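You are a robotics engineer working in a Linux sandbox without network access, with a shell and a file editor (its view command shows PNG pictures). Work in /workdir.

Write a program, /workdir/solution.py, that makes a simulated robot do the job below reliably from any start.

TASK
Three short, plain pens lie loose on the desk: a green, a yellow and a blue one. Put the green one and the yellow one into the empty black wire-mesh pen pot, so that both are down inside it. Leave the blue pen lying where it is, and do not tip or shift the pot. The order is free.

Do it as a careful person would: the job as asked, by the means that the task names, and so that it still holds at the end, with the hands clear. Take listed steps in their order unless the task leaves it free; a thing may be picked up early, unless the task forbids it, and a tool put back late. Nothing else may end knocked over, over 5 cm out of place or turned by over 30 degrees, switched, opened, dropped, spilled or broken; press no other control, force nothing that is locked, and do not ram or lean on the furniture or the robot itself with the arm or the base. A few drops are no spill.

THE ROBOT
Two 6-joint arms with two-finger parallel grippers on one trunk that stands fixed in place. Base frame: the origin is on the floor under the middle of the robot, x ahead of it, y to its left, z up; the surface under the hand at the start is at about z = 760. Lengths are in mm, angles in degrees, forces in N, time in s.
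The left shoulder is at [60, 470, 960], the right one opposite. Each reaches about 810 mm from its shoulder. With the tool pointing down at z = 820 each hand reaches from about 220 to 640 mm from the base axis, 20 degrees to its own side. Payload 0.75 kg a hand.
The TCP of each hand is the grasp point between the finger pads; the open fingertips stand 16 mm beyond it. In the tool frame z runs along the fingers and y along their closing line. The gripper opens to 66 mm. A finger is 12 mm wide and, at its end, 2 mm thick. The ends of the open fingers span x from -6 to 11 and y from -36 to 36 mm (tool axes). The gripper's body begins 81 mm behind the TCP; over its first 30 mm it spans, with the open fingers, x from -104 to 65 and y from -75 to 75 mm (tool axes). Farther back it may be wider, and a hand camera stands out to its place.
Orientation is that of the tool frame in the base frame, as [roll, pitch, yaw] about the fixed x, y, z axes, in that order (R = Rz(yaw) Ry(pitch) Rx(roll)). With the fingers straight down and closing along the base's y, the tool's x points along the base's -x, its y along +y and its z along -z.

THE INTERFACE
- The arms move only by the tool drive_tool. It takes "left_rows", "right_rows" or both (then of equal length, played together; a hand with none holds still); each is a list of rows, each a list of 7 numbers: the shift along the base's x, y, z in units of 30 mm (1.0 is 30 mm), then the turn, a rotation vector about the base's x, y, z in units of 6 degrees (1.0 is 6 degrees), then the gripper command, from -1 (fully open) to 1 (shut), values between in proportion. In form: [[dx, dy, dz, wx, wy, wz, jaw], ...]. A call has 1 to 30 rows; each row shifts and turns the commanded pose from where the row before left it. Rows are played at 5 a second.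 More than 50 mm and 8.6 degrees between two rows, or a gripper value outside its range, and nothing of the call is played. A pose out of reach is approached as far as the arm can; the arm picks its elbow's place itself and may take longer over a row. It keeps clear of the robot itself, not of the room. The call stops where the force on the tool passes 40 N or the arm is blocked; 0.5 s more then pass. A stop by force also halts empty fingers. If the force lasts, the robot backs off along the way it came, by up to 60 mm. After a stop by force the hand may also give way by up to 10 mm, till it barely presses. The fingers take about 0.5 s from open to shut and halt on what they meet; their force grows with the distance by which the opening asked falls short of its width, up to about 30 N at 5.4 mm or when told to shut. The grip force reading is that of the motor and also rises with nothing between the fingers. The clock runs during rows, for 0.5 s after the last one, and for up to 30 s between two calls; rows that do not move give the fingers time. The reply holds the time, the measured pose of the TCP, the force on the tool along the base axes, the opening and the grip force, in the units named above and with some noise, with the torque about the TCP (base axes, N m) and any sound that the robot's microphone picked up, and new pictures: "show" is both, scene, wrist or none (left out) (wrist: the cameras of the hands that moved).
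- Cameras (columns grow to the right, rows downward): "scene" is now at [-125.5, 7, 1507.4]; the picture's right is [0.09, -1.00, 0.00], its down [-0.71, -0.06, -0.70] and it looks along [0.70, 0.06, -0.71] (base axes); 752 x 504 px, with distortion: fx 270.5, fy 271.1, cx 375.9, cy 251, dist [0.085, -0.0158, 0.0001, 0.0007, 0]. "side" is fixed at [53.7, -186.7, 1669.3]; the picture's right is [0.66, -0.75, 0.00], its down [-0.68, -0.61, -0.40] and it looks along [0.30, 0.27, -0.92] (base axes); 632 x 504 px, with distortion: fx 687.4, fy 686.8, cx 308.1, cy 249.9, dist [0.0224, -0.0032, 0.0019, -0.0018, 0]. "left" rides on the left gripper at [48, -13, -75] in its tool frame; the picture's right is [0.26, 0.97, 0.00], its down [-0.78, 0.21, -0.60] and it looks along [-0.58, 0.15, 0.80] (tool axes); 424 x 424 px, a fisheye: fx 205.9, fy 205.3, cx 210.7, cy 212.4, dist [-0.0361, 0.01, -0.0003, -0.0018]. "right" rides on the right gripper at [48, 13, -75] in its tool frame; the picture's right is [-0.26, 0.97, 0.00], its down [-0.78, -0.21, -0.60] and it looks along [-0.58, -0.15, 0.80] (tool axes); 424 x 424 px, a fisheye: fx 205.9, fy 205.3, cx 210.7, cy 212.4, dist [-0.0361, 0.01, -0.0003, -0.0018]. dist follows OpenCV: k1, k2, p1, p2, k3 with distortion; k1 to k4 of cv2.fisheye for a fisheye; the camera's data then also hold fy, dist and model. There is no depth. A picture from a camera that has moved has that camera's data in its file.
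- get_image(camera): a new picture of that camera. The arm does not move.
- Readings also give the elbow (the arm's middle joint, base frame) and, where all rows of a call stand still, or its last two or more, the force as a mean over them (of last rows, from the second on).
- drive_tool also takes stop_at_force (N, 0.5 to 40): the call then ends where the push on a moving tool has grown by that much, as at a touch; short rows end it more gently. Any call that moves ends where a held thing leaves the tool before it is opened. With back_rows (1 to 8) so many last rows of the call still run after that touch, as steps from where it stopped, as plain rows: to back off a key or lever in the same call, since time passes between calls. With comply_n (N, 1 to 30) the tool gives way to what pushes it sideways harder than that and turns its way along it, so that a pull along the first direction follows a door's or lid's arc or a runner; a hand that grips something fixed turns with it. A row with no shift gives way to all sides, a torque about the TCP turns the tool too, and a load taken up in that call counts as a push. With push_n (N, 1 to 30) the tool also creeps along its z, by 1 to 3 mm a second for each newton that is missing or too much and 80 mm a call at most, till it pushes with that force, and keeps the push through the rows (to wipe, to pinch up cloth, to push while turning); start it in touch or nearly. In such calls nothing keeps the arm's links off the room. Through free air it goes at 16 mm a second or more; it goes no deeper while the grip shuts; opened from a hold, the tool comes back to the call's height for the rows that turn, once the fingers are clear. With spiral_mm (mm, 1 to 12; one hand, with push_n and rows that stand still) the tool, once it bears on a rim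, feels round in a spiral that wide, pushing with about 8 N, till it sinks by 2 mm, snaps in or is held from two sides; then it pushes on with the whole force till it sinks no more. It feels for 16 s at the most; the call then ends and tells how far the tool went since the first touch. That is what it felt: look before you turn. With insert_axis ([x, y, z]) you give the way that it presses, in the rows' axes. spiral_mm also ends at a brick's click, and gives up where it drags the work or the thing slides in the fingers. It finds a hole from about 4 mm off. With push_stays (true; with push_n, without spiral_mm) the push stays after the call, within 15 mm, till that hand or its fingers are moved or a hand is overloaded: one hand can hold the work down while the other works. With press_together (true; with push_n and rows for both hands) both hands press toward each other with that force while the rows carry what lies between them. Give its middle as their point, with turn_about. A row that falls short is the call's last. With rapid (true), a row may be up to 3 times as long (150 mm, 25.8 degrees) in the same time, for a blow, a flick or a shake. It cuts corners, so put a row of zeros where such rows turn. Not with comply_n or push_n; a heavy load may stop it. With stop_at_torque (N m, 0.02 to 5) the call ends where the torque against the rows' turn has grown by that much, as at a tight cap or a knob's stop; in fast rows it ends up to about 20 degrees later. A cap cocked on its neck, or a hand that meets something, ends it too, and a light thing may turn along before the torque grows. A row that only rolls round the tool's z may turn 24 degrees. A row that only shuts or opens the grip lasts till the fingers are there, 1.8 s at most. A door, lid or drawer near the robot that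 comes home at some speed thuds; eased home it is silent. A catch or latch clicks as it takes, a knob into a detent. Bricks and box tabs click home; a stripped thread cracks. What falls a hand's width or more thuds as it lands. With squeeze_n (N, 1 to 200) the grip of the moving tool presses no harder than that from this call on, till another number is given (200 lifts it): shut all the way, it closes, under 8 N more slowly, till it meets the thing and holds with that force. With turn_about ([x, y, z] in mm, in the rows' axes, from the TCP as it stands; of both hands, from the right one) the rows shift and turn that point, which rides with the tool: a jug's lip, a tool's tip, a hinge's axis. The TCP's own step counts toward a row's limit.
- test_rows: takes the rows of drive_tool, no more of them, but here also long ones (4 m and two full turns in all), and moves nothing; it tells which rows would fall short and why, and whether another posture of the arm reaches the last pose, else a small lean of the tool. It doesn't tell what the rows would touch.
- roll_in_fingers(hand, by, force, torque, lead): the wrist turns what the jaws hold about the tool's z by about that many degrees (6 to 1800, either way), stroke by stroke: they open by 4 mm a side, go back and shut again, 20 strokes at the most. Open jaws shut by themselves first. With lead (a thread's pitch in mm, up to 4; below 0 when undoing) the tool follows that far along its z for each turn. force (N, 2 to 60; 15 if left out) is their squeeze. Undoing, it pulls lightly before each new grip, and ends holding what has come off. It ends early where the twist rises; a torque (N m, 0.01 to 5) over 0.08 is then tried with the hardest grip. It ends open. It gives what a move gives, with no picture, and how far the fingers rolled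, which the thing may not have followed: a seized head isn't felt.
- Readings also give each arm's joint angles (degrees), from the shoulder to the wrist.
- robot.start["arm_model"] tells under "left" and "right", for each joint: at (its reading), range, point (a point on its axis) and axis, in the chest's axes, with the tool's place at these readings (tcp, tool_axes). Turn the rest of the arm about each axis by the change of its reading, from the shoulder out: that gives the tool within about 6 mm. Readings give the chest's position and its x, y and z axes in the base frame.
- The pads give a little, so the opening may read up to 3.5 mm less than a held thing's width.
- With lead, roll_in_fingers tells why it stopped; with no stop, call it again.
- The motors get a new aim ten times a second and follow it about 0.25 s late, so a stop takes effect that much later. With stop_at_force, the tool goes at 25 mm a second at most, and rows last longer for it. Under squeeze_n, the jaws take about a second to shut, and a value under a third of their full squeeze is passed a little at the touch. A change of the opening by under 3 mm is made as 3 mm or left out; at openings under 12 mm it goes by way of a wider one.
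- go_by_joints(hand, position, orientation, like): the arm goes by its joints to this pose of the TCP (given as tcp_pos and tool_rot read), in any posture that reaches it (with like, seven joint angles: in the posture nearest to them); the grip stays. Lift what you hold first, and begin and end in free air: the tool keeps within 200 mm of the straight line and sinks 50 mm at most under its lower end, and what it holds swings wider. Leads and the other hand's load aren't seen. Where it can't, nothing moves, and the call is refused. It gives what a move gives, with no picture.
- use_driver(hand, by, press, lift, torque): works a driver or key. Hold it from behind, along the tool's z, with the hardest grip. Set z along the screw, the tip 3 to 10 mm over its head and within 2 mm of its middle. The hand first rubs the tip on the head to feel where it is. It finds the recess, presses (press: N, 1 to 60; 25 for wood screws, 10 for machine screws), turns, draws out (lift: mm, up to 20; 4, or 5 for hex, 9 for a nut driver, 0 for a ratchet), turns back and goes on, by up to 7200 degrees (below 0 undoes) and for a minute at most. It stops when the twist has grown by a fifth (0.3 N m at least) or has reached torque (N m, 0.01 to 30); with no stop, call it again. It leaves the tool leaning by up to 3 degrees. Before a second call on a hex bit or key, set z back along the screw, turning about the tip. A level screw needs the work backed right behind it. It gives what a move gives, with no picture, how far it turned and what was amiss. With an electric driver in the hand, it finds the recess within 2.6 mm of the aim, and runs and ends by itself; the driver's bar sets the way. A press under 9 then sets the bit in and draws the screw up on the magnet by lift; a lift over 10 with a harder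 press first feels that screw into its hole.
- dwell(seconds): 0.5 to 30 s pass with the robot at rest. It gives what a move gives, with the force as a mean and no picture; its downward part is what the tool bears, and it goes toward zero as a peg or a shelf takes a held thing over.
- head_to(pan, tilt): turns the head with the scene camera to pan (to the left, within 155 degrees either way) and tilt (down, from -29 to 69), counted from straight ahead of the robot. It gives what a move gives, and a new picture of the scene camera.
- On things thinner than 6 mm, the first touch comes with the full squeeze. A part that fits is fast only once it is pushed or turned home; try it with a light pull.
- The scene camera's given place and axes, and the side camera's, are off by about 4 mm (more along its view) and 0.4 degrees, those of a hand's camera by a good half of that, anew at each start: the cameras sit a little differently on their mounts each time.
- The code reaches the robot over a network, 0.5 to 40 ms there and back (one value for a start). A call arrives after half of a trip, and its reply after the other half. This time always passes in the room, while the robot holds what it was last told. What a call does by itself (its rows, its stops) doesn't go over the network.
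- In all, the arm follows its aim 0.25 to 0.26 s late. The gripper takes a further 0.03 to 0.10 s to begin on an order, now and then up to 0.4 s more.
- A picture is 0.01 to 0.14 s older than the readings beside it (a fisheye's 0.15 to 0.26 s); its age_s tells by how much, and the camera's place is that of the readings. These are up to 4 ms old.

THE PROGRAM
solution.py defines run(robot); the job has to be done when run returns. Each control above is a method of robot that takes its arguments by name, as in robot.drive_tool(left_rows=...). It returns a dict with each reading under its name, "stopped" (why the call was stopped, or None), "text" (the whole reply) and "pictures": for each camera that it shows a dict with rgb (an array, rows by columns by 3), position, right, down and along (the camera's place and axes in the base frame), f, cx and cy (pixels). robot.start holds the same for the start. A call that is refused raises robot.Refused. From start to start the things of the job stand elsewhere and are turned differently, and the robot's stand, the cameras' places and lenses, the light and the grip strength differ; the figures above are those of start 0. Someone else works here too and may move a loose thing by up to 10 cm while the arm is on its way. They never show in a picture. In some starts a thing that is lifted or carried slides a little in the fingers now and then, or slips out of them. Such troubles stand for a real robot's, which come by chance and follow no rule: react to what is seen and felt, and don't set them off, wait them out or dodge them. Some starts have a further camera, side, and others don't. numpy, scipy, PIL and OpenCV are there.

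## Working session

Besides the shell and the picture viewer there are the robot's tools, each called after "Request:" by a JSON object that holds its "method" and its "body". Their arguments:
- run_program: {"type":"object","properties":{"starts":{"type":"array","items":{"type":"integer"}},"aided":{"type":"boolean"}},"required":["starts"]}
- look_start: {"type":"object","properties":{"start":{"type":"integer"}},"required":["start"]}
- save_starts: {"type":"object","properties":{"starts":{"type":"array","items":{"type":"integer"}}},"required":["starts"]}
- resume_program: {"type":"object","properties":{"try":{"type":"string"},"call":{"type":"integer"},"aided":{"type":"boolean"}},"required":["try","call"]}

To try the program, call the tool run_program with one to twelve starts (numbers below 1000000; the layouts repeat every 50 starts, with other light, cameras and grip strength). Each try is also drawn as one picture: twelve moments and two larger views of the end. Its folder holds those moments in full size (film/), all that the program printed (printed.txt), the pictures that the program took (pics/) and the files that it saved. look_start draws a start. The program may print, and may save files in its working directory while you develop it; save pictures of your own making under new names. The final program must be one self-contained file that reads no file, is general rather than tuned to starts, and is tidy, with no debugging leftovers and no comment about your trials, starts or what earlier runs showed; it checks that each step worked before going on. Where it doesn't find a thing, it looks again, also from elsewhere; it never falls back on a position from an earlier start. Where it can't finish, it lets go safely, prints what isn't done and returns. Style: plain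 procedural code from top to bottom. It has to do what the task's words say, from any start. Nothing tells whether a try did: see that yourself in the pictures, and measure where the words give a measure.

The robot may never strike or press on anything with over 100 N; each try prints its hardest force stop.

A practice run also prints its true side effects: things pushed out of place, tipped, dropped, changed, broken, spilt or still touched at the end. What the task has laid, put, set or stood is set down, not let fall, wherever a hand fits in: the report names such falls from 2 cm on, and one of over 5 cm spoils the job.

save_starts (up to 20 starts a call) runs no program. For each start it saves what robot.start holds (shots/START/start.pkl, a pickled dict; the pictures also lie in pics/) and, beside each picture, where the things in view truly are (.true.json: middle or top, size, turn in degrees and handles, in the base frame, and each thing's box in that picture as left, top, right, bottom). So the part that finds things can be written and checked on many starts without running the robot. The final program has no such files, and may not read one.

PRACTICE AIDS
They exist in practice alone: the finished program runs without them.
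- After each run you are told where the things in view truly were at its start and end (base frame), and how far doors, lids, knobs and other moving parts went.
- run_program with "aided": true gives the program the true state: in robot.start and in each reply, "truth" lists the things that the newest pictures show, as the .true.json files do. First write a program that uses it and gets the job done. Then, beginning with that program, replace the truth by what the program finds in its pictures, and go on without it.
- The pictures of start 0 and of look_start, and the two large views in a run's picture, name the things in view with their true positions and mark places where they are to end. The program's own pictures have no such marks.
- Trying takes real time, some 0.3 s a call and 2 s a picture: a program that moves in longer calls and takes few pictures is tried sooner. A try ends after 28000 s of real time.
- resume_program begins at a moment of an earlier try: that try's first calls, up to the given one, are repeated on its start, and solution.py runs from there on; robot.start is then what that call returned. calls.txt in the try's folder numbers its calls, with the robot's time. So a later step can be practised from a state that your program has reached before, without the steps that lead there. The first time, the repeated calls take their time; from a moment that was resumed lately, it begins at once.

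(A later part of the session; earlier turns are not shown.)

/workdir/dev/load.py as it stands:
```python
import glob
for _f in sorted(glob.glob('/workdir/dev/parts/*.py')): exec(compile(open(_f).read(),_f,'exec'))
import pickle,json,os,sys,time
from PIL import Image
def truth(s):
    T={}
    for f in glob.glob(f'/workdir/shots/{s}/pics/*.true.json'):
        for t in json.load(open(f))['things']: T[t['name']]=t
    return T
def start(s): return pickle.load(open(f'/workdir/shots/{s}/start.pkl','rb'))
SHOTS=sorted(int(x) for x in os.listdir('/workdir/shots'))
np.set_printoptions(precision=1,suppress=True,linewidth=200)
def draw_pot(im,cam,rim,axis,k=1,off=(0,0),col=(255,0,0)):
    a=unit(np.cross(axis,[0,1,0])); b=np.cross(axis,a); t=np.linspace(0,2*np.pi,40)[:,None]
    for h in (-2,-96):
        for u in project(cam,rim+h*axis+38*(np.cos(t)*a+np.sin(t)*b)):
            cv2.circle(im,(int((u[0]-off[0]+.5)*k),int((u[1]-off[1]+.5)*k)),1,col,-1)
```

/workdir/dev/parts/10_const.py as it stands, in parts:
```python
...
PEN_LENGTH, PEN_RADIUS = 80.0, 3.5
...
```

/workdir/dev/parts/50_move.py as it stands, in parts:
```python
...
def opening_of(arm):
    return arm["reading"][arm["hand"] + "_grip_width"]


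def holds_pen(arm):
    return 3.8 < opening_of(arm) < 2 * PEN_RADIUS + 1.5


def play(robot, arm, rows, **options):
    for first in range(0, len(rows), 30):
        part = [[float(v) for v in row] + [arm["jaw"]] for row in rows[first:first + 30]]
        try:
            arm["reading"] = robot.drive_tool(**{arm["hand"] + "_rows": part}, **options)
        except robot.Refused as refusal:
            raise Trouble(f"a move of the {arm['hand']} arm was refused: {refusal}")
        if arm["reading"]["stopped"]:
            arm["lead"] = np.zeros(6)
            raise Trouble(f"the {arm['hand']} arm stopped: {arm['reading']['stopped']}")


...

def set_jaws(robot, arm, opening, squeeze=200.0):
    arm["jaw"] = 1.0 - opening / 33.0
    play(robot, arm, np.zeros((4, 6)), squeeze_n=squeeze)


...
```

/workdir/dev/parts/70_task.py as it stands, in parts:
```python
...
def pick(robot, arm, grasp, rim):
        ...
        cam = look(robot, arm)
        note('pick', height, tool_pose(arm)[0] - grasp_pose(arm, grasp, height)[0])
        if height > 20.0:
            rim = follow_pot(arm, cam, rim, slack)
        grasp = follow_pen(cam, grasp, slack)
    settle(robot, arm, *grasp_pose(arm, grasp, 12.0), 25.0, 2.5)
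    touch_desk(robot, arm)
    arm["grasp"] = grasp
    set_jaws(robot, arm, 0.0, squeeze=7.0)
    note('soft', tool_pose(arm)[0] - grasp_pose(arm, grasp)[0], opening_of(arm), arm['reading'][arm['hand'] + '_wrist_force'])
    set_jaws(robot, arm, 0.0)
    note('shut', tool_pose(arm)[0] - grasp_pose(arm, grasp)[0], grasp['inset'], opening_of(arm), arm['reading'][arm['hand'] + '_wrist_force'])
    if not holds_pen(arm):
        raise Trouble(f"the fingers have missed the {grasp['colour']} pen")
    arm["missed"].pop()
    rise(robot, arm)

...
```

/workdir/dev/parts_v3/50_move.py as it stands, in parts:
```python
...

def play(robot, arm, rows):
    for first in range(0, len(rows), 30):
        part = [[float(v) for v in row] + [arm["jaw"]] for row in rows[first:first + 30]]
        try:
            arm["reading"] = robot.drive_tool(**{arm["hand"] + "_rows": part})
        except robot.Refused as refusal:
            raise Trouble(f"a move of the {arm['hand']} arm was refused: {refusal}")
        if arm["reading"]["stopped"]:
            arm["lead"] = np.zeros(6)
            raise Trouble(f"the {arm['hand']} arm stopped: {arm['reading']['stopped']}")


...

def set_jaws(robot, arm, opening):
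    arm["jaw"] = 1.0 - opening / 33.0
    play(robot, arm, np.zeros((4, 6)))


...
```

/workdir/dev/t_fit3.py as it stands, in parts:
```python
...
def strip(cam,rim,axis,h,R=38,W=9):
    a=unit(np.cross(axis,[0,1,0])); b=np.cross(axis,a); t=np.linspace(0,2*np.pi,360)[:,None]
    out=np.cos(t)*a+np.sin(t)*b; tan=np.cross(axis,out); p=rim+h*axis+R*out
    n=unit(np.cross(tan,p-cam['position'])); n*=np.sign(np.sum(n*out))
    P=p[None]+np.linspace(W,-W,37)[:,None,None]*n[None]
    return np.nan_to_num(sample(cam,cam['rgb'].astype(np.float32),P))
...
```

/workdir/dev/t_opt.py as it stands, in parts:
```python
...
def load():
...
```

```bash
cd /workdir; cat > dev/t_grip.py <<'E'
exec(open('/workdir/dev/load.py').read())
for f in sorted(sum([glob.glob(f'/workdir/runs/{a}*/log.pkl') for a in sys.argv[1:]],[])):
    L=pickle.load(open(f,'rb'))
    for j,(n,k,r) in enumerate(L):
        if n=='note' and k[0]=='shut':
            idx=[i for i,x in enumerate(L) if x[0]=='drive_tool']
            out=[]
            for i in [i for i in idx if i<j][-2:]+[i for i in idx if i>j][:4]:
                _,kk,r=L[i]; h='left' if 'left_rows' in kk else 'right'
                out.append('%.1f/%.0f'%(r[h+'_grip_width'],r[h+'_gripper_force']))
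            tip=[x[1][2] for x in L[j:j+60] if x[0]=='note' and str(x[1][0]).strip()=='tip'][:3]
            ag=[x[1][1] for x in L[:j] if x[0]=='note' and x[1][0]=='again'][-1]
            print(f.split('/')[-2],ag['tilt'],ag['yaw'],ag['roll'],*out,'tip',*tip)
E
python3 dev/t_grip.py 023
```

```text
023_start10 38.0 0.0 0.0 5.9/7 5.4/33 5.4/33 5.4/33 5.4/33 5.4/33 tip 49.0 49.0 49.0
023_start10 32.0 -10.0 0.0 5.7/8 5.1/33 5.1/33 5.1/33 5.1/32 5.1/33 tip 49.0 50.0 50.0
023_start12 38.0 0.0 0.0 6.0/7 5.3/34 5.3/33 5.3/33 5.3/34 5.3/34 tip 46.0 46.0 46.0
023_start12 38.0 0.0 0.0 6.0/8 5.3/33 5.3/32 5.3/34 5.3/33 5.3/33 tip 49.0 50.0 50.0
023_start14 38.0 0.0 0.0 5.9/8 5.3/33 5.3/33 5.3/32 5.3/33 5.3/33 tip 46.0 47.0 47.0
023_start14 38.0 0.0 0.0 5.7/9 5.2/33 5.2/33 5.2/33 5.2/33 5.2/33 tip 49.0 50.0 49.0
023_start15 32.0 0.0 0.0 6.0/6 6.0/6 6.0/5 6.0/5 6.0/5 6.0/6 tip 53.0 53.0 54.0
023_start15 32.0 0.0 0.0 6.0/9 5.3/33 5.3/33 5.3/33 5.3/33 5.3/33 tip 52.0 52.0 52.0
023_start16 38.0 10.0 0.0 5.8/9 5.3/33 5.3/33 5.3/33 5.3/33 5.3/33 tip 51.0 51.0 50.0
023_start16 38.0 0.0 0.0 6.0/9 5.4/33 5.4/33 5.4/33 5.3/33 5.3/33 tip 50.0 50.0 51.0
023_start17 38.0 30.0 8.0 6.5/7 6.2/6 6.0/5 6.0/4 6.0/4 6.0/5 tip 48.0 47.0 48.0
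023_start17 38.0 10.0 0.0 6.0/7 5.3/33 5.3/33 5.3/33 5.3/33 5.3/33 tip 50.0 50.0 50.0
023_start18 38.0 10.0 0.0 5.8/8 5.1/32 5.1/33 5.1/33 5.1/34 5.1/33 tip 50.0 51.0 50.0
023_start18 32.0 0.0 0.0 6.1/8 5.4/33 5.4/34 5.4/33 5.4/33 5.4/33 tip 54.0 54.0 55.0
023_start19 38.0 0.0 0.0 5.9/9 5.5/27 5.2/27 5.2/27 5.2/27 5.2/27 tip 50.0 50.0 50.0
023_start19 38.0 0.0 0.0 5.9/9 5.2/27 5.2/27 5.2/26 5.2/27 5.2/27 tip 51.0 50.0 50.0
023_start2 38.0 0.0 0.0 5.6/8 5.2/33 5.2/33 5.2/33 5.2/33 5.2/33 tip 49.0 49.0 49.0
023_start2 32.0 -30.0 -8.0 7.6/12 7.6/12 0.0/26 0.0/26 12.8/0 12.8/0 tip
023_start2 38.0 -20.0 -8.0 6.0/8 5.2/33 5.2/33 5.2/33 5.2/33 5.2/33 tip 46.0 47.0 46.0
023_start8 38.0 0.0 0.0 5.9/7 5.2/33 5.2/33 5.2/33 5.2/34 5.2/33 tip 50.0 50.0 50.0
023_start8 32.0 0.0 0.0 6.3/5 6.3/5 6.3/5 6.3/5 6.3/5 6.3/5 tip 54.0 54.0 54.0
```

```bash
cd /workdir; cat > dev/t_grip2.py <<'E'
exec(open('/workdir/dev/load.py').read())
import re
for run,k0 in (('023_start15',0),('023_start15',1),('023_start8',1),('023_start17',0),('023_start10',0)):
    L=pickle.load(open(f'/workdir/runs/{run}/log.pkl','rb'))
    j=[i for i,(n,k,r) in enumerate(L) if n=='note' and k[0]=='shut'][k0]
    idx=[i for i,x in enumerate(L) if x[0]=='drive_tool']
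    for i in [i for i in idx if i<j][-3:]:
        _,kk,r=L[i]; h='left' if 'left_rows' in kk else 'right'
        print(run,kk.get('squeeze_n'),kk[h+'_rows'][-1][-1],r['time'],r[h+'_grip_width'],r[h+'_gripper_force'],[l for l in r['text'].split('\n') if not re.match(r'^(time|left_|right_|chest|head|left joints|right joints)',l)])
E
python3 dev/t_grip2.py; cat dev/probe/grip.py | head -50
```

```text
023_start15 None 0.33333333333333337 67.4 22.6 2.1 []
023_start15 7.0 1.0 69.7 6.0 5.9 []
023_start15 200.0 1.0 71.0 6.0 5.7 []
023_start15 None 0.33333333333333337 140.1 22.4 1.8 []
023_start15 7.0 1.0 142.9 6.0 8.7 []
023_start15 200.0 1.0 144.2 5.3 33.1 []
023_start8 None 0.33333333333333337 141.0 22.3 0.9 []
023_start8 7.0 1.0 143.3 6.3 5.2 []
023_start8 200.0 1.0 144.7 6.3 5.3 []
023_start17 None 0.33333333333333337 68.8 22.1 0.1 []
023_start17 7.0 1.0 71.1 6.5 6.9 []
023_start17 200.0 1.0 72.5 6.2 6.5 []
023_start10 None 0.33333333333333337 67.5 22.1 0.1 []
023_start10 7.0 1.0 69.8 5.9 7.2 []
023_start10 200.0 1.0 71.1 5.4 33.2 []

def pen_truth(arm, colour):
    for t in arm['reading'].get('truth') or []:
        if t['name'] == colour + ' mini pen':
            return (np.array(t['centre']), round(t['tilt'], 1))

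def touch2(robot, arm, ease):
    short = []
    while tool_pose(arm)[0][2] > DESK_Z - 15.0 and len(short) < 25:
        before = tool_pose(arm)[0]
        move(robot, arm, before - 3.0 * UP)
        short.append(3.0 - before[2] + tool_pose(arm)[0][2])
        if sum(short[-2:]) > (3.0 if before[2] < PEN_Z + 6.0 else 4.5):
            play(robot, arm, [[0.0, 0.0, (sum(short[-2:]) - ease) / 30.0, 0.0, 0.0, 0.0]])
            return

def run(robot):
    arms = [new_arm(robot.start, hand) for hand in ("left", "right")]
    for arm in arms: find_mount(robot, arm)
    for arm in arms: park(robot, arm)
    scene = robot.head_to(pan=0.0, tilt=52.0)["pictures"]["scene"]
    for arm, colour in ((arms[1], 'green'),):
        m, a, _ = search_pen(scene, tint_of(scene, colour), DESK_AREA)
        ends = np.array([m - 36 * level(a), m + 36 * level(a)]); ends = ends[np.argsort(ends[:, 0])]
        rim = search_pot(scene, DESK_AREA)
        for keep, squeeze, inset in VARIANTS:
          out=[]
          try:
            grasp = {"colour": colour, "ends": ends, "inset": inset, "tilt": 38.0, "yaw": 0.0, "roll": 0.0}
            if colour == 'yellow' and clearance(grasp_pose(grasp)[0] + grasp_pose(grasp)[1].apply(hand_points(22)), rim, []).min() < 15: break
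            set_jaws(robot, arm, 22)
            for height in (130.0, 60.0, 20.0):
                pinch, rotation = grasp_pose(grasp)
                move(robot, arm, pinch + height * (UP - 0.35 * unit(grasp['ends'][1] - pinch) * (height > 30)), rotation)
                grasp = follow_pen(look(robot, arm), grasp, 70.0)
            ends = grasp['ends']
            pinch, rotation = grasp_pose(grasp)
            settle(robot, arm, pinch + 13.0 * UP, rotation, within=2.5)
            touch2(robot, arm, keep)
            p0, f0 = tool_pose(arm)[0], arm['reading'][arm['hand'] + '_wrist_force']
            arm['jaw'] = 1.0; arm['grasp'] = grasp
            arm['reading'] = robot.drive_tool(**{arm['hand'] + '_rows': [[0, 0, 0, 0, 0, 0, 1.0]] * 6}, squeeze_n=squeeze)
            note('RES', colour, keep, squeeze, inset, 'at', p0 - pinch, 'F', f0, 'moved', tool_pose(arm)[0] - p0, 'w', opening_of(arm), arm['reading'][arm['hand'] + '_gripper_force'], pen_truth(arm, colour))
            look(robot, arm)
            out=[]
            for dz in (30, 40, 60, 60, -100):
                move(robot, arm, tool_pose(arm)[0] + dz * UP, step=20.0)
                t=see_tip(arm, look(robot, arm)); out.append((opening_of(arm), pen_truth(arm, colour)[1], round(np.degrees(np.arctan2(t[0],t[2])))))
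            note('RES     up', out)
            move(robot, arm, pinch + 10.0 * UP, rotation)
```

```bash
cd /workdir; cat > dev/ed.py <<'E'
def sub(f,a,b):
    p='/workdir/dev/parts/'+f; s=open(p).read(); assert s.count(a)==1,(f,a,s.count(a)); open(p,'w').write(s.replace(a,b))
E
python3 - <<'E'
exec(open('dev/ed.py').read())
sub('70_task.py','set_jaws(robot, arm, 0.0, squeeze=7.0)','set_jaws(robot, arm, PEN_RADIUS, squeeze=7.0)   # gently, so that the pen settles between the fingers')
sub('50_move.py','''    return 3.8 < opening_of(arm) < 2 * PEN_RADIUS + 1.5''','''    """Whether the fingers press firmly on something as thick as a pen."""
    return 3.8 < opening_of(arm) < 2 * PEN_RADIUS and arm["reading"][arm["hand"] + "_gripper_force"] > 14.0''')
E
sh dev/build.sh
```

```text
(no output)
```

Request:
{"method": "run_program", "body": {"starts": [8,15,17,52,53,56,57,59], "aided": true}}

```text
start 8: the program ran to its end; ended at 187 s after 101 calls; force stops 0; side effects: none; picture: runs/024_start8/film.png
truly, at the start (base frame, mm): green mini pen middle [400.0, -120.0, 763.0], turned -70.0 degrees; pen pot middle [387.0, 13.0, 809.0], turned -169.0 degrees; yellow mini pen middle [400.0, 120.0, 763.0], turned -110.0 degrees; blue mini pen middle [400.0, 220.0, 763.0], turned -110.0 degrees; cream note card middle [540.0, 190.0, 761.0], turned -90.0 degrees; paste brush middle [323.0, 400.0, 765.0], turned -90.0 degrees; order pad middle [585.0, 40.0, 764.0], turned -86.0 degrees; paper flower middle [590.0, 285.0, 760.0], turned -80.0 degrees; ink pad lid middle [534.0, 380.0, 775.0], turned to -0.0 degrees (shut 0.0, open 178.0); ink pad middle [534.0, 380.0, 767.0], turned -90.0 degrees; green note card middle [640.0, 190.0, 761.0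], turned -90.0 degrees; floral pocket mirror middle [541.0, -145.0, 765.0], turned -130.0 degrees
truly, at the end (base frame, mm): green mini pen middle [386.0, 13.0, 784.0], turned 160.0 degrees; pen pot middle [387.0, 13.0, 809.0], turned -169.0 degrees; yellow mini pen middle [379.0, 10.0, 785.0], turned -165.0 degrees; paste brush middle [323.0, 400.0, 765.0], turned -90.0 degrees; blue mini pen middle [400.0, 220.0, 763.0], turned -110.0 degrees; ink pad lid middle [534.0, 380.0, 775.0], turned to -0.0 degrees (shut 0.0, open 178.0); ink pad middle [534.0, 380.0, 767.0], turned -90.0 degrees; long marker cap middle [571.0, -368.0, 775.0], turned 83.0 degrees; lemon print bag clip lever middle [577.0, -268.0, 781.0], turned to -0.0 degrees (shut 0.0, open 20.0); grey floral bag clip lever middle [570.0, -232.0, 781.0], turned to -0.0 degrees (shut 0.0, open 20.0); lemon print bag clip middle [580.0, -267.0, 775.0], turned -69.0 degrees; rubber stamp middle [550.0, 490.0, 799.0], turned -90.0 degrees; cream note card middle [540.0, 190.0, 761.0], turned -90.0 degrees; lilac crystal pen middle [605.0, -352.0, 774.0], turned 85.0 degrees; paper flower middle [590.0, 285.0, 760.0], turned -80.0 degrees; floral pocket mirror middle [541.0, -145.0, 765.0], turned -130.0 degrees
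truly, parts that move: ink pad lid turns from 0 (shut) to 178 (open) degrees: -0 at the start, -0 to -0 on the way, -0 at the end; lemon print bag clip lever turns from 0 (shut) to 20 (open) degrees: -0 at the start, -0 to -0 on the way, -0 at the end; grey floral bag clip lever turns from 0 (shut) to 20 (open) degrees: -0 at the start, -0 to -0 on the way, -0 at the end
Done: the green and the yellow pen are in the pot.

start 15: the program ran to its end; ended at 186 s after 103 calls; force stops 0; side effects: none; picture: runs/024_start15/film.png
truly, at the start (base frame, mm): green mini pen middle [400.0, -120.0, 763.0], turned -70.0 degrees; pen pot middle [425.0, -42.0, 809.0], turned 12.0 degrees; yellow mini pen middle [400.0, 120.0, 763.0], turned -110.0 degrees; blue mini pen middle [400.0, 220.0, 763.0], turned -110.0 degrees; cream note card middle [540.0, 190.0, 761.0], turned -90.0 degrees; paste brush middle [323.0, 400.0, 765.0], turned -90.0 degrees; floral pocket mirror middle [541.0, -145.0, 765.0], turned -130.0 degrees; order pad middle [585.0, 40.0, 764.0], turned -86.0 degrees; grey floral bag clip lever middle [570.0, -232.0, 781.0], turned to -0.0 degrees (shut 0.0, open 20.0); ink pad lid middle [534.0, 380.0, 775.0], turned to -0.0 degrees (shut 0.0, open 178.0); paper flower middle [590.0, 285.0, 760.0], turned -80.0 degrees; grey floral bag clip middle [572.0, -230.0, 775.0], turned -55.0 degrees; ink pad middle [534.0, 380.0, 767.0], turned -90.0 degrees; lemon print bag clip lever middle [577.0, -268.0, 781.0], turned to -0.0 degrees (shut 0.0, open 20.0); lemon print bag clip middle [580.0, -267.0, 775.0], turned -69.0 degrees; green note card middle [640.0, 190.0, 761.0], turned -90.0 degrees
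truly, at the end (base frame, mm): green mini pen middle [427.0, -44.0, 784.0], turned 164.0 degrees; pen pot middle [425.0, -42.0, 809.0], turned 12.0 degrees; yellow mini pen middle [418.0, -46.0, 787.0], turned -166.0 degrees; paste brush middle [323.0, 400.0, 765.0], turned -90.0 degrees; blue mini pen middle [400.0, 220.0, 763.0], turned -110.0 degrees; ink pad lid middle [534.0, 380.0, 775.0], turned to -0.0 degrees (shut 0.0, open 178.0); ink pad middle [534.0, 380.0, 767.0], turned -90.0 degrees; long marker cap middle [571.0, -368.0, 775.0], turned 83.0 degrees; lemon print bag clip lever middle [577.0, -268.0, 781.0], turned to -0.0 degrees (shut 0.0, open 20.0); grey floral bag clip lever middle [570.0, -232.0, 781.0], turned to -0.0 degrees (shut 0.0, open 20.0); lemon print bag clip middle [580.0, -267.0, 775.0], turned -69.0 degrees; grey floral bag clip middle [572.0, -230.0, 775.0], turned -55.0 degrees; rubber stamp middle [550.0, 490.0, 799.0], turned -90.0 degrees; cream note card middle [540.0, 190.0, 761.0], turned -90.0 degrees; lilac crystal pen middle [605.0, -352.0, 774.0], turned 85.0 degrees; paper flower middle [590.0, 285.0, 760.0], turned -80.0 degrees
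truly, parts that move: grey floral bag clip lever turns from 0 (shut) to 20 (open) degrees: -0 at the start, -0 to -0 on the way, -0 at the end; ink pad lid turns from 0 (shut) to 178 (open) degrees: -0 at the start, -0 to -0 on the way, -0 at the end; lemon print bag clip lever turns from 0 (shut) to 20 (open) degrees: -0 at the start, -0 to -0 on the way, -0 at the end; blue pocket notebook cover turns from 0 (shut) to 175 (open) degrees: -0 at the start, -0 to -0 on the way, -0 at the end; correction tape supply reel turns from 0 (shut) to 360 (open) degrees: -0 at the start, -0 to -0 on the way, -0 at the end
Done: the green and the yellow pen are in the pot.

start 17: the program ran to its end; ended at 191 s after 101 calls; force stops 0; side effects: none; picture: runs/024_start17/film.png
truly, at the start (base frame, mm): green mini pen middle [450.0, -70.0, 763.0], turned -70.0 degrees; pen pot middle [387.0, 5.0, 809.0], turned 21.0 degrees; yellow mini pen middle [450.0, 170.0, 763.0], turned -110.0 degrees; blue mini pen middle [450.0, 270.0, 763.0], turned -110.0 degrees; cream note card middle [590.0, 240.0, 761.0], turned -90.0 degrees; order pad middle [635.0, 90.0, 764.0], turned -86.0 degrees; paste brush middle [373.0, 450.0, 765.0], turned -90.0 degrees; floral pocket mirror middle [591.0, -95.0, 765.0], turned -130.0 degrees
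truly, at the end (base frame, mm): green mini pen middle [387.0, 5.0, 783.0], turned -150.0 degrees; pen pot middle [387.0, 5.0, 809.0], turned 21.0 degrees; yellow mini pen middle [380.0, 0.0, 786.0], turned 16.0 degrees; paste brush middle [373.0, 450.0, 765.0], turned -90.0 degrees; blue mini pen middle [450.0, 270.0, 763.0], turned -110.0 degrees; ink pad lid middle [584.0, 430.0, 775.0], turned to -0.0 degrees (shut 0.0, open 178.0); ink pad middle [584.0, 430.0, 767.0], turned -90.0 degrees; cream note card middle [590.0, 240.0, 761.0], turned -90.0 degrees; lemon print bag clip lever middle [627.0, -218.0, 781.0], turned to -0.0 degrees (shut 0.0, open 20.0); grey floral bag clip lever middle [620.0, -182.0, 781.0], turned to -0.0 degrees (shut 0.0, open 20.0); paper flower middle [640.0, 335.0, 760.0], turned -80.0 degrees; lilac crystal pen middle [655.0, -302.0, 774.0], turned 85.0 degrees; white pencil middle [675.0, -313.0, 774.0], turned 83.0 degrees; rubber stamp middle [600.0, 540.0, 799.0], turned -90.0 degrees; teal highlighter middle [679.0, -270.0, 776.0], turned 82.0 degrees; floral click pen middle [666.0, -256.0, 774.0], turned 85.0 degrees
truly, parts that move: ink pad lid turns from 0 (shut) to 178 (open) degrees: -0 at the start, -0 to -0 on the way, -0 at the end; lemon print bag clip lever turns from 0 (shut) to 20 (open) degrees: -0 at the start, -0 to -0 on the way, -0 at the end; correction tape supply reel turns from 0 (shut) to 360 (open) degrees: -0 at the start, -0 to -0 on the way, -0 at the end; grey floral bag clip lever turns from 0 (shut) to 20 (open) degrees: -0 at the start, -0 to -0 on the way, -0 at the end; top left drawer cabinet drawer slides from 0 (shut) to 315 (open) mm: 0 at the start, 0 to 0 on the way, 0 at the end
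Done: the green and the yellow pen are in the pot.

start 52: the program ran to its end; ended at 378 s after 196 calls; force stops 0; side effects: none; picture: runs/024_start52/film.png
truly, at the start (base frame, mm): green mini pen middle [450.0, -120.0, 763.0], turned -70.0 degrees; pen pot middle [387.0, 57.0, 809.0], turned 92.0 degrees; yellow mini pen middle [450.0, 120.0, 763.0], turned -110.0 degrees; blue mini pen middle [450.0, 220.0, 763.0], turned -110.0 degrees; floral pocket mirror middle [591.0, -145.0, 765.0], turned -130.0 degrees; grey floral bag clip lever middle [620.0, -232.0, 781.0], turned to -0.0 degrees (shut 0.0, open 20.0); grey floral bag clip middle [622.0, -230.0, 775.0], turned -55.0 degrees; lemon print bag clip lever middle [627.0, -268.0, 781.0], turned to -0.0 degrees (shut 0.0, open 20.0); lemon print bag clip middle [630.0, -267.0, 775.0], turned -69.0 degrees; paste brush middle [373.0, 400.0, 765.0], turned -90.0 degrees; order pad middle [635.0, 40.0, 764.0], turned -86.0 degrees; pink flower magnet middle [688.0, -202.0, 783.0], turned -90.0 degrees; yellow flower magnet middle [686.0, -226.0, 783.0], turned -90.0 degrees; cream note card middle [590.0, 190.0, 761.0], turned -90.0 degrees
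truly, at the end (base frame, mm): green mini pen middle [380.0, 63.0, 786.0], turned 151.0 degrees; pen pot middle [387.0, 57.0, 809.0], turned 92.0 degrees; yellow mini pen middle [387.0, 58.0, 784.0], turned 60.0 degrees; paste brush middle [373.0, 400.0, 765.0], turned -90.0 degrees; blue mini pen middle [450.0, 220.0, 763.0], turned -110.0 degrees; ink pad lid middle [584.0, 380.0, 775.0], turned to -0.0 degrees (shut 0.0, open 178.0); ink pad middle [584.0, 380.0, 767.0], turned -90.0 degrees; long marker cap middle [621.0, -368.0, 775.0], turned 83.0 degrees; rubber stamp middle [600.0, 490.0, 799.0], turned -90.0 degrees; cream note card middle [590.0, 190.0, 761.0], turned -90.0 degrees; lemon print bag clip lever middle [627.0, -268.0, 781.0], turned to -0.0 degrees (shut 0.0, open 20.0); grey floral bag clip lever middle [620.0, -232.0, 781.0], turned to -0.0 degrees (shut 0.0, open 20.0); lemon print bag clip middle [630.0, -267.0, 775.0], turned -69.0 degrees; grey floral bag clip middle [622.0, -230.0, 775.0], turned -55.0 degrees; paper flower middle [640.0, 285.0, 760.0], turned -80.0 degrees; floral pocket mirror middle [591.0, -145.0, 765.0], turned -130.0 degrees
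truly, parts that move: grey floral bag clip lever turns from 0 (shut) to 20 (open) degrees: -0 at the start, -0 to -0 on the way, -0 at the end; lemon print bag clip lever turns from 0 (shut) to 20 (open) degrees: -0 at the start, -0 to -0 on the way, -0 at the end; ink pad lid turns from 0 (shut) to 178 (open) degrees: -0 at the start, -0 to -0 on the way, -0 at the end; top left drawer cabinet drawer slides from 0 (shut) to 315 (open) mm: 0 at the start, 0 to 0 on the way, 0 at the end
Looking again: the fingers have missed the green pen.
Looking again: the fingers have missed the yellow pen.
Looking again: the fingers have missed the green pen.
Done: the green and the yellow pen are in the pot.

start 53: the program ran to its end; ended at 189 s after 101 calls; force stops 0; side effects: none; picture: runs/024_start53/film.png
truly, at the start (base frame, mm): green mini pen middle [400.0, -70.0, 763.0], turned -70.0 degrees; pen pot middle [328.0, 63.0, 809.0], turned -132.0 degrees; yellow mini pen middle [400.0, 170.0, 763.0], turned -110.0 degrees; blue mini pen middle [400.0, 270.0, 763.0], turned -110.0 degrees; floral pocket mirror middle [541.0, -95.0, 765.0], turned -130.0 degrees; cream note card middle [540.0, 240.0, 761.0], turned -90.0 degrees; grey floral bag clip lever middle [570.0, -182.0, 781.0], turned to -0.0 degrees (shut 0.0, open 20.0); paste brush middle [323.0, 450.0, 765.0], turned -90.0 degrees; grey floral bag clip middle [571.0, -180.0, 775.0], turned -55.0 degrees; order pad middle [585.0, 90.0, 764.0], turned -86.0 degrees; lemon print bag clip lever middle [577.0, -218.0, 781.0], turned to -0.0 degrees (shut 0.0, open 20.0); lemon print bag clip middle [580.0, -217.0, 775.0], turned -69.0 degrees
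truly, at the end (base frame, mm): green mini pen middle [326.0, 64.0, 785.0], turned 164.0 degrees; pen pot middle [328.0, 63.0, 809.0], turned -132.0 degrees; yellow mini pen middle [320.0, 57.0, 787.0], turned 88.0 degrees; blue mini pen middle [400.0, 270.0, 763.0], turned -110.0 degrees; paste brush middle [323.0, 450.0, 765.0], turned -90.0 degrees; ink pad lid middle [534.0, 430.0, 775.0], turned to -0.0 degrees (shut 0.0, open 178.0); long marker cap middle [571.0, -318.0, 775.0], turned 83.0 degrees; ink pad middle [534.0, 430.0, 767.0], turned -90.0 degrees; cream note card middle [540.0, 240.0, 761.0], turned -90.0 degrees; lemon print bag clip lever middle [577.0, -218.0, 781.0], turned to -0.0 degrees (shut 0.0, open 20.0); lemon print bag clip middle [580.0, -217.0, 775.0], turned -69.0 degrees; grey floral bag clip lever middle [570.0, -182.0, 781.0], turned to -0.0 degrees (shut 0.0, open 20.0); paper flower middle [590.0, 335.0, 760.0], turned -80.0 degrees; lilac crystal pen middle [605.0, -302.0, 774.0], turned 85.0 degrees; grey floral bag clip middle [571.0, -180.0, 775.0], turned -55.0 degrees; white pencil middle [625.0, -313.0, 774.0], turned 83.0 degrees
truly, parts that move: grey floral bag clip lever turns from 0 (shut) to 20 (open) degrees: -0 at the start, -0 to -0 on the way, -0 at the end; lemon print bag clip lever turns from 0 (shut) to 20 (open) degrees: -0 at the start, -0 to -0 on the way, -0 at the end; ink pad lid turns from 0 (shut) to 178 (open) degrees: -0 at the start, -0 to -0 on the way, -0 at the end; correction tape supply reel turns from 0 (shut) to 360 (open) degrees: -0 at the start, -0 to -0 on the way, -0 at the end
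Done: the green and the yellow pen are in the pot.

start 56: the program ran to its end; ended at 184 s after 100 calls; force stops 0; side effects: none; picture: runs/024_start56/film.png
truly, at the start (base frame, mm): green mini pen middle [450.0, -70.0, 763.0], turned -70.0 degrees; pen pot middle [368.0, 43.0, 809.0], turned -163.0 degrees; yellow mini pen middle [450.0, 170.0, 763.0], turned -110.0 degrees; blue mini pen middle [450.0, 270.0, 763.0], turned -110.0 degrees; paste brush middle [373.0, 450.0, 765.0], turned -90.0 degrees; cream note card middle [590.0, 240.0, 761.0], turned -90.0 degrees; floral pocket mirror middle [591.0, -95.0, 765.0], turned -130.0 degrees; ink pad lid middle [584.0, 430.0, 775.0], turned to -0.0 degrees (shut 0.0, open 178.0); grey floral bag clip lever middle [620.0, -182.0, 781.0], turned to -0.0 degrees (shut 0.0, open 20.0); ink pad middle [584.0, 430.0, 767.0], turned -90.0 degrees; grey floral bag clip middle [622.0, -180.0, 775.0], turned -55.0 degrees
truly, at the end (base frame, mm): green mini pen middle [369.0, 42.0, 785.0], turned 161.0 degrees; pen pot middle [368.0, 43.0, 809.0], turned -163.0 degrees; yellow mini pen middle [360.0, 39.0, 785.0], turned 41.0 degrees; paste brush middle [373.0, 450.0, 765.0], turned -90.0 degrees; blue mini pen middle [450.0, 270.0, 763.0], turned -110.0 degrees; ink pad lid middle [584.0, 430.0, 775.0], turned to -0.0 degrees (shut 0.0, open 178.0); ink pad middle [584.0, 430.0, 767.0], turned -90.0 degrees; long marker cap middle [621.0, -318.0, 775.0], turned 83.0 degrees; cream note card middle [590.0, 240.0, 761.0], turned -90.0 degrees; lemon print bag clip lever middle [627.0, -218.0, 781.0], turned to -0.0 degrees (shut 0.0, open 20.0); lemon print bag clip middle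 [630.0, -217.0, 775.0], turned -69.0 degrees; grey floral bag clip lever middle [620.0, -182.0, 781.0], turned to -0.0 degrees (shut 0.0, open 20.0); paper flower middle [640.0, 335.0, 760.0], turned -80.0 degrees; grey floral bag clip middle [622.0, -180.0, 775.0], turned -55.0 degrees; lilac crystal pen middle [655.0, -302.0, 774.0], turned 85.0 degrees; white pencil middle [675.0, -313.0, 774.0], turned 83.0 degrees
truly, parts that move: ink pad lid turns from 0 (shut) to 178 (open) degrees: -0 at the start, -0 to -0 on the way, -0 at the end; grey floral bag clip lever turns from 0 (shut) to 20 (open) degrees: -0 at the start, -0 to -0 on the way, -0 at the end; lemon print bag clip lever turns from 0 (shut) to 20 (open) degrees: -0 at the start, -0 to -0 on the way, -0 at the end; top left drawer cabinet drawer slides from 0 (shut) to 315 (open) mm: 0 at the start, 0 to 0 on the way, 0 at the end
Done: the green and the yellow pen are in the pot.

start 57: the program ran to its end; ended at 251 s after 132 calls; force stops 0; side effects: none; picture: runs/024_start57/film.png
truly, at the start (base frame, mm): green mini pen middle [400.0, -120.0, 763.0], turned -70.0 degrees; pen pot middle [340.0, 28.0, 809.0], turned 39.0 degrees; yellow mini pen middle [400.0, 120.0, 763.0], turned -110.0 degrees; blue mini pen middle [400.0, 220.0, 763.0], turned -110.0 degrees; cream note card middle [540.0, 190.0, 761.0], turned -90.0 degrees; paste brush middle [323.0, 400.0, 765.0], turned -90.0 degrees; order pad middle [585.0, 40.0, 764.0], turned -86.0 degrees; ink pad lid middle [534.0, 380.0, 775.0], turned to -0.0 degrees (shut 0.0, open 178.0); floral pocket mirror middle [541.0, -145.0, 765.0], turned -130.0 degrees; paper flower middle [590.0, 285.0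, 760.0], turned -80.0 degrees; ink pad middle [534.0, 380.0, 767.0], turned -90.0 degrees
truly, at the end (base frame, mm): green mini pen middle [340.0, 28.0, 784.0], turned 147.0 degrees; pen pot middle [340.0, 28.0, 809.0], turned 39.0 degrees; yellow mini pen middle [334.0, 23.0, 787.0], turned 51.0 degrees; paste brush middle [323.0, 400.0, 765.0], turned -90.0 degrees; blue mini pen middle [400.0, 220.0, 763.0], turned -110.0 degrees; ink pad lid middle [534.0, 380.0, 775.0], turned to -0.0 degrees (shut 0.0, open 178.0); ink pad middle [534.0, 380.0, 767.0], turned -90.0 degrees; long marker cap middle [571.0, -368.0, 775.0], turned 83.0 degrees; lemon print bag clip lever middle [577.0, -268.0, 781.0], turned to -0.0 degrees (shut 0.0, open 20.0); grey floral bag clip lever middle [569.0, -232.0, 781.0], turned to -0.0 degrees (shut 0.0, open 20.0); cream note card middle [540.0, 190.0, 761.0], turned -90.0 degrees; rubber stamp middle [550.0, 490.0, 799.0], turned -90.0 degrees; paper flower middle [590.0, 285.0, 760.0], turned -80.0 degrees; lilac crystal pen middle [605.0, -352.0, 774.0], turned 85.0 degrees; floral pocket mirror middle [541.0, -145.0, 765.0], turned -130.0 degrees; teal highlighter middle [629.0, -321.0, 776.0], turned 82.0 degrees
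truly, parts that move: ink pad lid turns from 0 (shut) to 178 (open) degrees: -0 at the start, -0 to -0 on the way, -0 at the end; lemon print bag clip lever turns from 0 (shut) to 20 (open) degrees: -0 at the start, -0 to -0 on the way, -0 at the end; grey floral bag clip lever turns from 0 (shut) to 20 (open) degrees: -0 at the start, -0 to -0 on the way, -0 at the end; correction tape supply reel turns from 0 (shut) to 360 (open) degrees: -0 at the start, -0 to -0 on the way, -0 at the end
Looking again: the fingers have missed the yellow pen.
Done: the green and the yellow pen are in the pot.

start 59: the program ran to its end; ended at 189 s after 101 calls; force stops 0; side effects: none; picture: runs/024_start59/film.png
truly, at the start (base frame, mm): green mini pen middle [400.0, -120.0, 763.0], turned -70.0 degrees; pen pot middle [377.0, 28.0, 809.0], turned 159.0 degrees; yellow mini pen middle [400.0, 120.0, 763.0], turned -110.0 degrees; blue mini pen middle [400.0, 220.0, 763.0], turned -110.0 degrees; floral pocket mirror middle [541.0, -145.0, 765.0], turned -130.0 degrees; paste brush middle [323.0, 400.0, 765.0], turned -90.0 degrees; grey floral bag clip lever middle [570.0, -232.0, 781.0], turned to -0.0 degrees (shut 0.0, open 20.0); cream note card middle [540.0, 190.0, 761.0], turned -90.0 degrees; lemon print bag clip lever middle [577.0, -268.0, 781.0], turned to -0.0 degrees (shut 0.0, open 20.0); yellow flower magnet middle [636.0, -226.0, 783.0], turned -90.0 degrees; ink pad lid middle [534.0, 380.0, 775.0], turned to -0.0 degrees (shut 0.0, open 178.0); order pad middle [585.0, 40.0, 764.0], turned -86.0 degrees; long marker cap middle [571.0, -368.0, 775.0], turned 83.0 degrees; ink pad middle [534.0, 380.0, 767.0], turned -90.0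 degrees; paper flower middle [590.0, 285.0, 760.0], turned -80.0 degrees
truly, at the end (base frame, mm): green mini pen middle [377.0, 28.0, 783.0], turned 151.0 degrees; pen pot middle [377.0, 28.0, 809.0], turned 159.0 degrees; yellow mini pen middle [371.0, 21.0, 786.0], turned -93.0 degrees; paste brush middle [323.0, 400.0, 765.0], turned -90.0 degrees; blue mini pen middle [400.0, 220.0, 763.0], turned -110.0 degrees; ink pad lid middle [534.0, 380.0, 775.0], turned to -0.0 degrees (shut 0.0, open 178.0); ink pad middle [534.0, 380.0, 767.0], turned -90.0 degrees; long marker cap middle [571.0, -368.0, 775.0], turned 83.0 degrees; lemon print bag clip lever middle [577.0, -268.0, 781.0], turned to -0.0 degrees (shut 0.0, open 20.0); grey floral bag clip lever middle [570.0, -232.0, 781.0], turned to -0.0 degrees (shut 0.0, open 20.0); cream note card middle [540.0, 190.0, 761.0], turned -90.0 degrees; lilac crystal pen middle [605.0, -352.0, 774.0], turned 85.0 degrees; rubber stamp middle [550.0, 490.0, 799.0], turned -90.0 degrees; white pencil middle [625.0, -363.0, 774.0], turned 83.0 degrees; teal highlighter middle [629.0, -320.0, 776.0], turned 82.0 degrees; floral pocket mirror middle [541.0, -145.0, 765.0], turned -130.0 degrees
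truly, parts that move: grey floral bag clip lever turns from 0 (shut) to 20 (open) degrees: -0 at the start, -0 to -0 on the way, -0 at the end; lemon print bag clip lever turns from 0 (shut) to 20 (open) degrees: -0 at the start, -0 to -0 on the way, -0 at the end; ink pad lid turns from 0 (shut) to 178 (open) degrees: -0 at the start, -0 to -0 on the way, -0 at the end; correction tape supply reel turns from 0 (shut) to 360 (open) degrees: -0 at the start, -0 to -0 on the way, -0 at the end
Done: the green and the yellow pen are in the pot.
```

```bash
cd /workdir; python3 dev/summ.py 024;  python3 dev/t_grip.py 024
```

```text
024_start8 pot(387,13) d0.0 gIN yIN blue d0 | w5.2 rel20/10 w5.2 rel20/10
024_start15 pot(425,-42) d0.0 gIN yIN blue d0 | w5.2 rel15/9 w5.2 rel25/13
024_start17 pot(387,5) d0.0 gIN yIN blue d0 | w5.0 rel15/8 w5.3 rel20/10
024_start52 pot(387,57) d0.0 gIN yIN blue d0 | w6.2 T:fingers have missed green pen w6.7 T:fingers have missed yellow pen w5.9 T:fingers have missed green pen w5.0 rel15/8 w5.3 rel25/13
024_start53 pot(328,63) d0.0 gIN yIN blue d0 | w5.3 rel20/10 w5.3 rel15/9
024_start56 pot(368,43) d0.0 gIN yIN blue d0 | w5.3 rel20/10 w5.3 rel15/9
024_start57 pot(340,28) d0.0 gIN yIN blue d0 | w5.2 rel20/10 w6.0 T:fingers have missed yellow pen w5.2 rel20/10
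024_start59 pot(377,28) d0.0 gIN yIN blue d0 | w5.5 rel20/10 w5.7 rel15/7
024_start15 38.0 0.0 0.0 5.8/9 5.2/34 5.2/33 5.2/33 5.2/33 5.2/33 tip 49.0 48.0 48.0
024_start15 32.0 0.0 0.0 5.9/8 5.2/33 5.2/33 5.2/33 5.2/33 5.2/33 tip 50.0 50.0 51.0
024_start17 38.0 30.0 8.0 5.8/8 5.0/33 5.0/33 5.0/33 5.0/33 5.0/32 tip 48.0 48.0 48.0
024_start17 38.0 10.0 0.0 6.0/8 5.3/33 5.3/33 5.3/33 5.3/33 5.3/33 tip 51.0 52.0 51.0
024_start52 38.0 0.0 0.0 6.2/6 6.2/6 6.2/6 13.2/0 13.2/0 13.2/0 tip
024_start52 32.0 -30.0 -8.0 6.7/5 6.7/5 6.7/5 12.6/0 12.6/0 12.6/0 tip
024_start52 38.0 -10.0 0.0 5.9/5 5.9/5 5.9/5 12.9/0 12.9/0 12.9/0 tip
024_start52 38.0 -30.0 -8.0 5.6/8 5.0/33 5.0/33 5.0/33 5.0/33 5.0/33 tip 47.0 47.0 47.0
024_start52 38.0 -10.0 0.0 5.9/9 5.3/33 5.3/32 5.3/33 5.3/33 5.3/34 tip 46.0 46.0 46.0
024_start53 38.0 0.0 0.0 5.8/8 5.3/33 5.3/33 5.3/33 5.3/33 5.3/33 tip 50.0 51.0 50.0
024_start53 38.0 0.0 0.0 5.8/9 5.3/32 5.3/34 5.3/33 5.3/33 5.3/33 tip 49.0 48.0 48.0
024_start56 38.0 0.0 0.0 6.0/7 5.3/33 5.3/33 5.3/33 5.3/33 5.3/33 tip 44.0 45.0 45.0
024_start56 38.0 0.0 0.0 6.0/9 5.3/32 5.3/33 5.3/33 5.3/33 5.3/33 tip 49.0 49.0 50.0
024_start57 38.0 0.0 0.0 5.8/8 5.2/32 5.2/32 5.2/32 5.2/32 5.2/32 tip 49.0 49.0 49.0
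024_start57 38.0 -10.0 8.0 6.0/4 6.0/4 6.0/5 13.0/0 13.0/0 13.0/0 tip
024_start57 38.0 0.0 8.0 5.8/6 5.2/32 5.2/32 5.2/32 5.2/32 5.2/32 tip 50.0 49.0 50.0
024_start59 38.0 0.0 0.0 6.0/8 5.5/20 5.5/20 5.5/20 5.5/20 5.5/20 tip 50.0 51.0 50.0
024_start59 38.0 0.0 0.0 6.0/8 5.7/20 5.7/20 5.5/21 5.5/20 5.5/20 tip 44.0 43.0 44.0
024_start8 38.0 0.0 0.0 6.1/9 5.2/33 5.2/33 5.2/33 5.2/33 5.2/33 tip 49.0 49.0 49.0
024_start8 32.0 0.0 0.0 5.9/9 5.2/33 5.2/33 5.2/33 5.2/33 5.2/33 tip 52.0 51.0 52.0
```

```bash
cd /workdir; python3 - <<'E'
exec(open('dev/ed.py').read())
sub('70_task.py','''    set_jaws(robot, arm, PEN_RADIUS, squeeze=7.0)   # gently, so that the pen settles between the fingers
''','''    for opening in (17.0, 13.5, 10.0, 6.5):   # little by little, so that the pen settles between the fingers
        set_jaws(robot, arm, opening)
''')
sub('50_move.py','''    """Whether the fingers press firmly on something as thick as a pen."""
    return 3.8 < opening_of(arm) < 2 * PEN_RADIUS and arm["reading"][arm["hand"] + "_gripper_force"] > 14.0''','''    """Whether the shut fingers are as far apart as with a pen lying squarely between them."""
    return 3.8 < opening_of(arm) < 2 * PEN_RADIUS''')
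sub('50_move.py','def play(robot, arm, rows, **options):','def play(robot, arm, rows):')
sub('50_move.py','''part}, **options)''','''part})''')
sub('50_move.py',', opening, squeeze=200.0):',', opening):')
sub('50_move.py',', squeeze_n=squeeze)',')')
E
sh dev/build.sh
```

```text
(no output)
```

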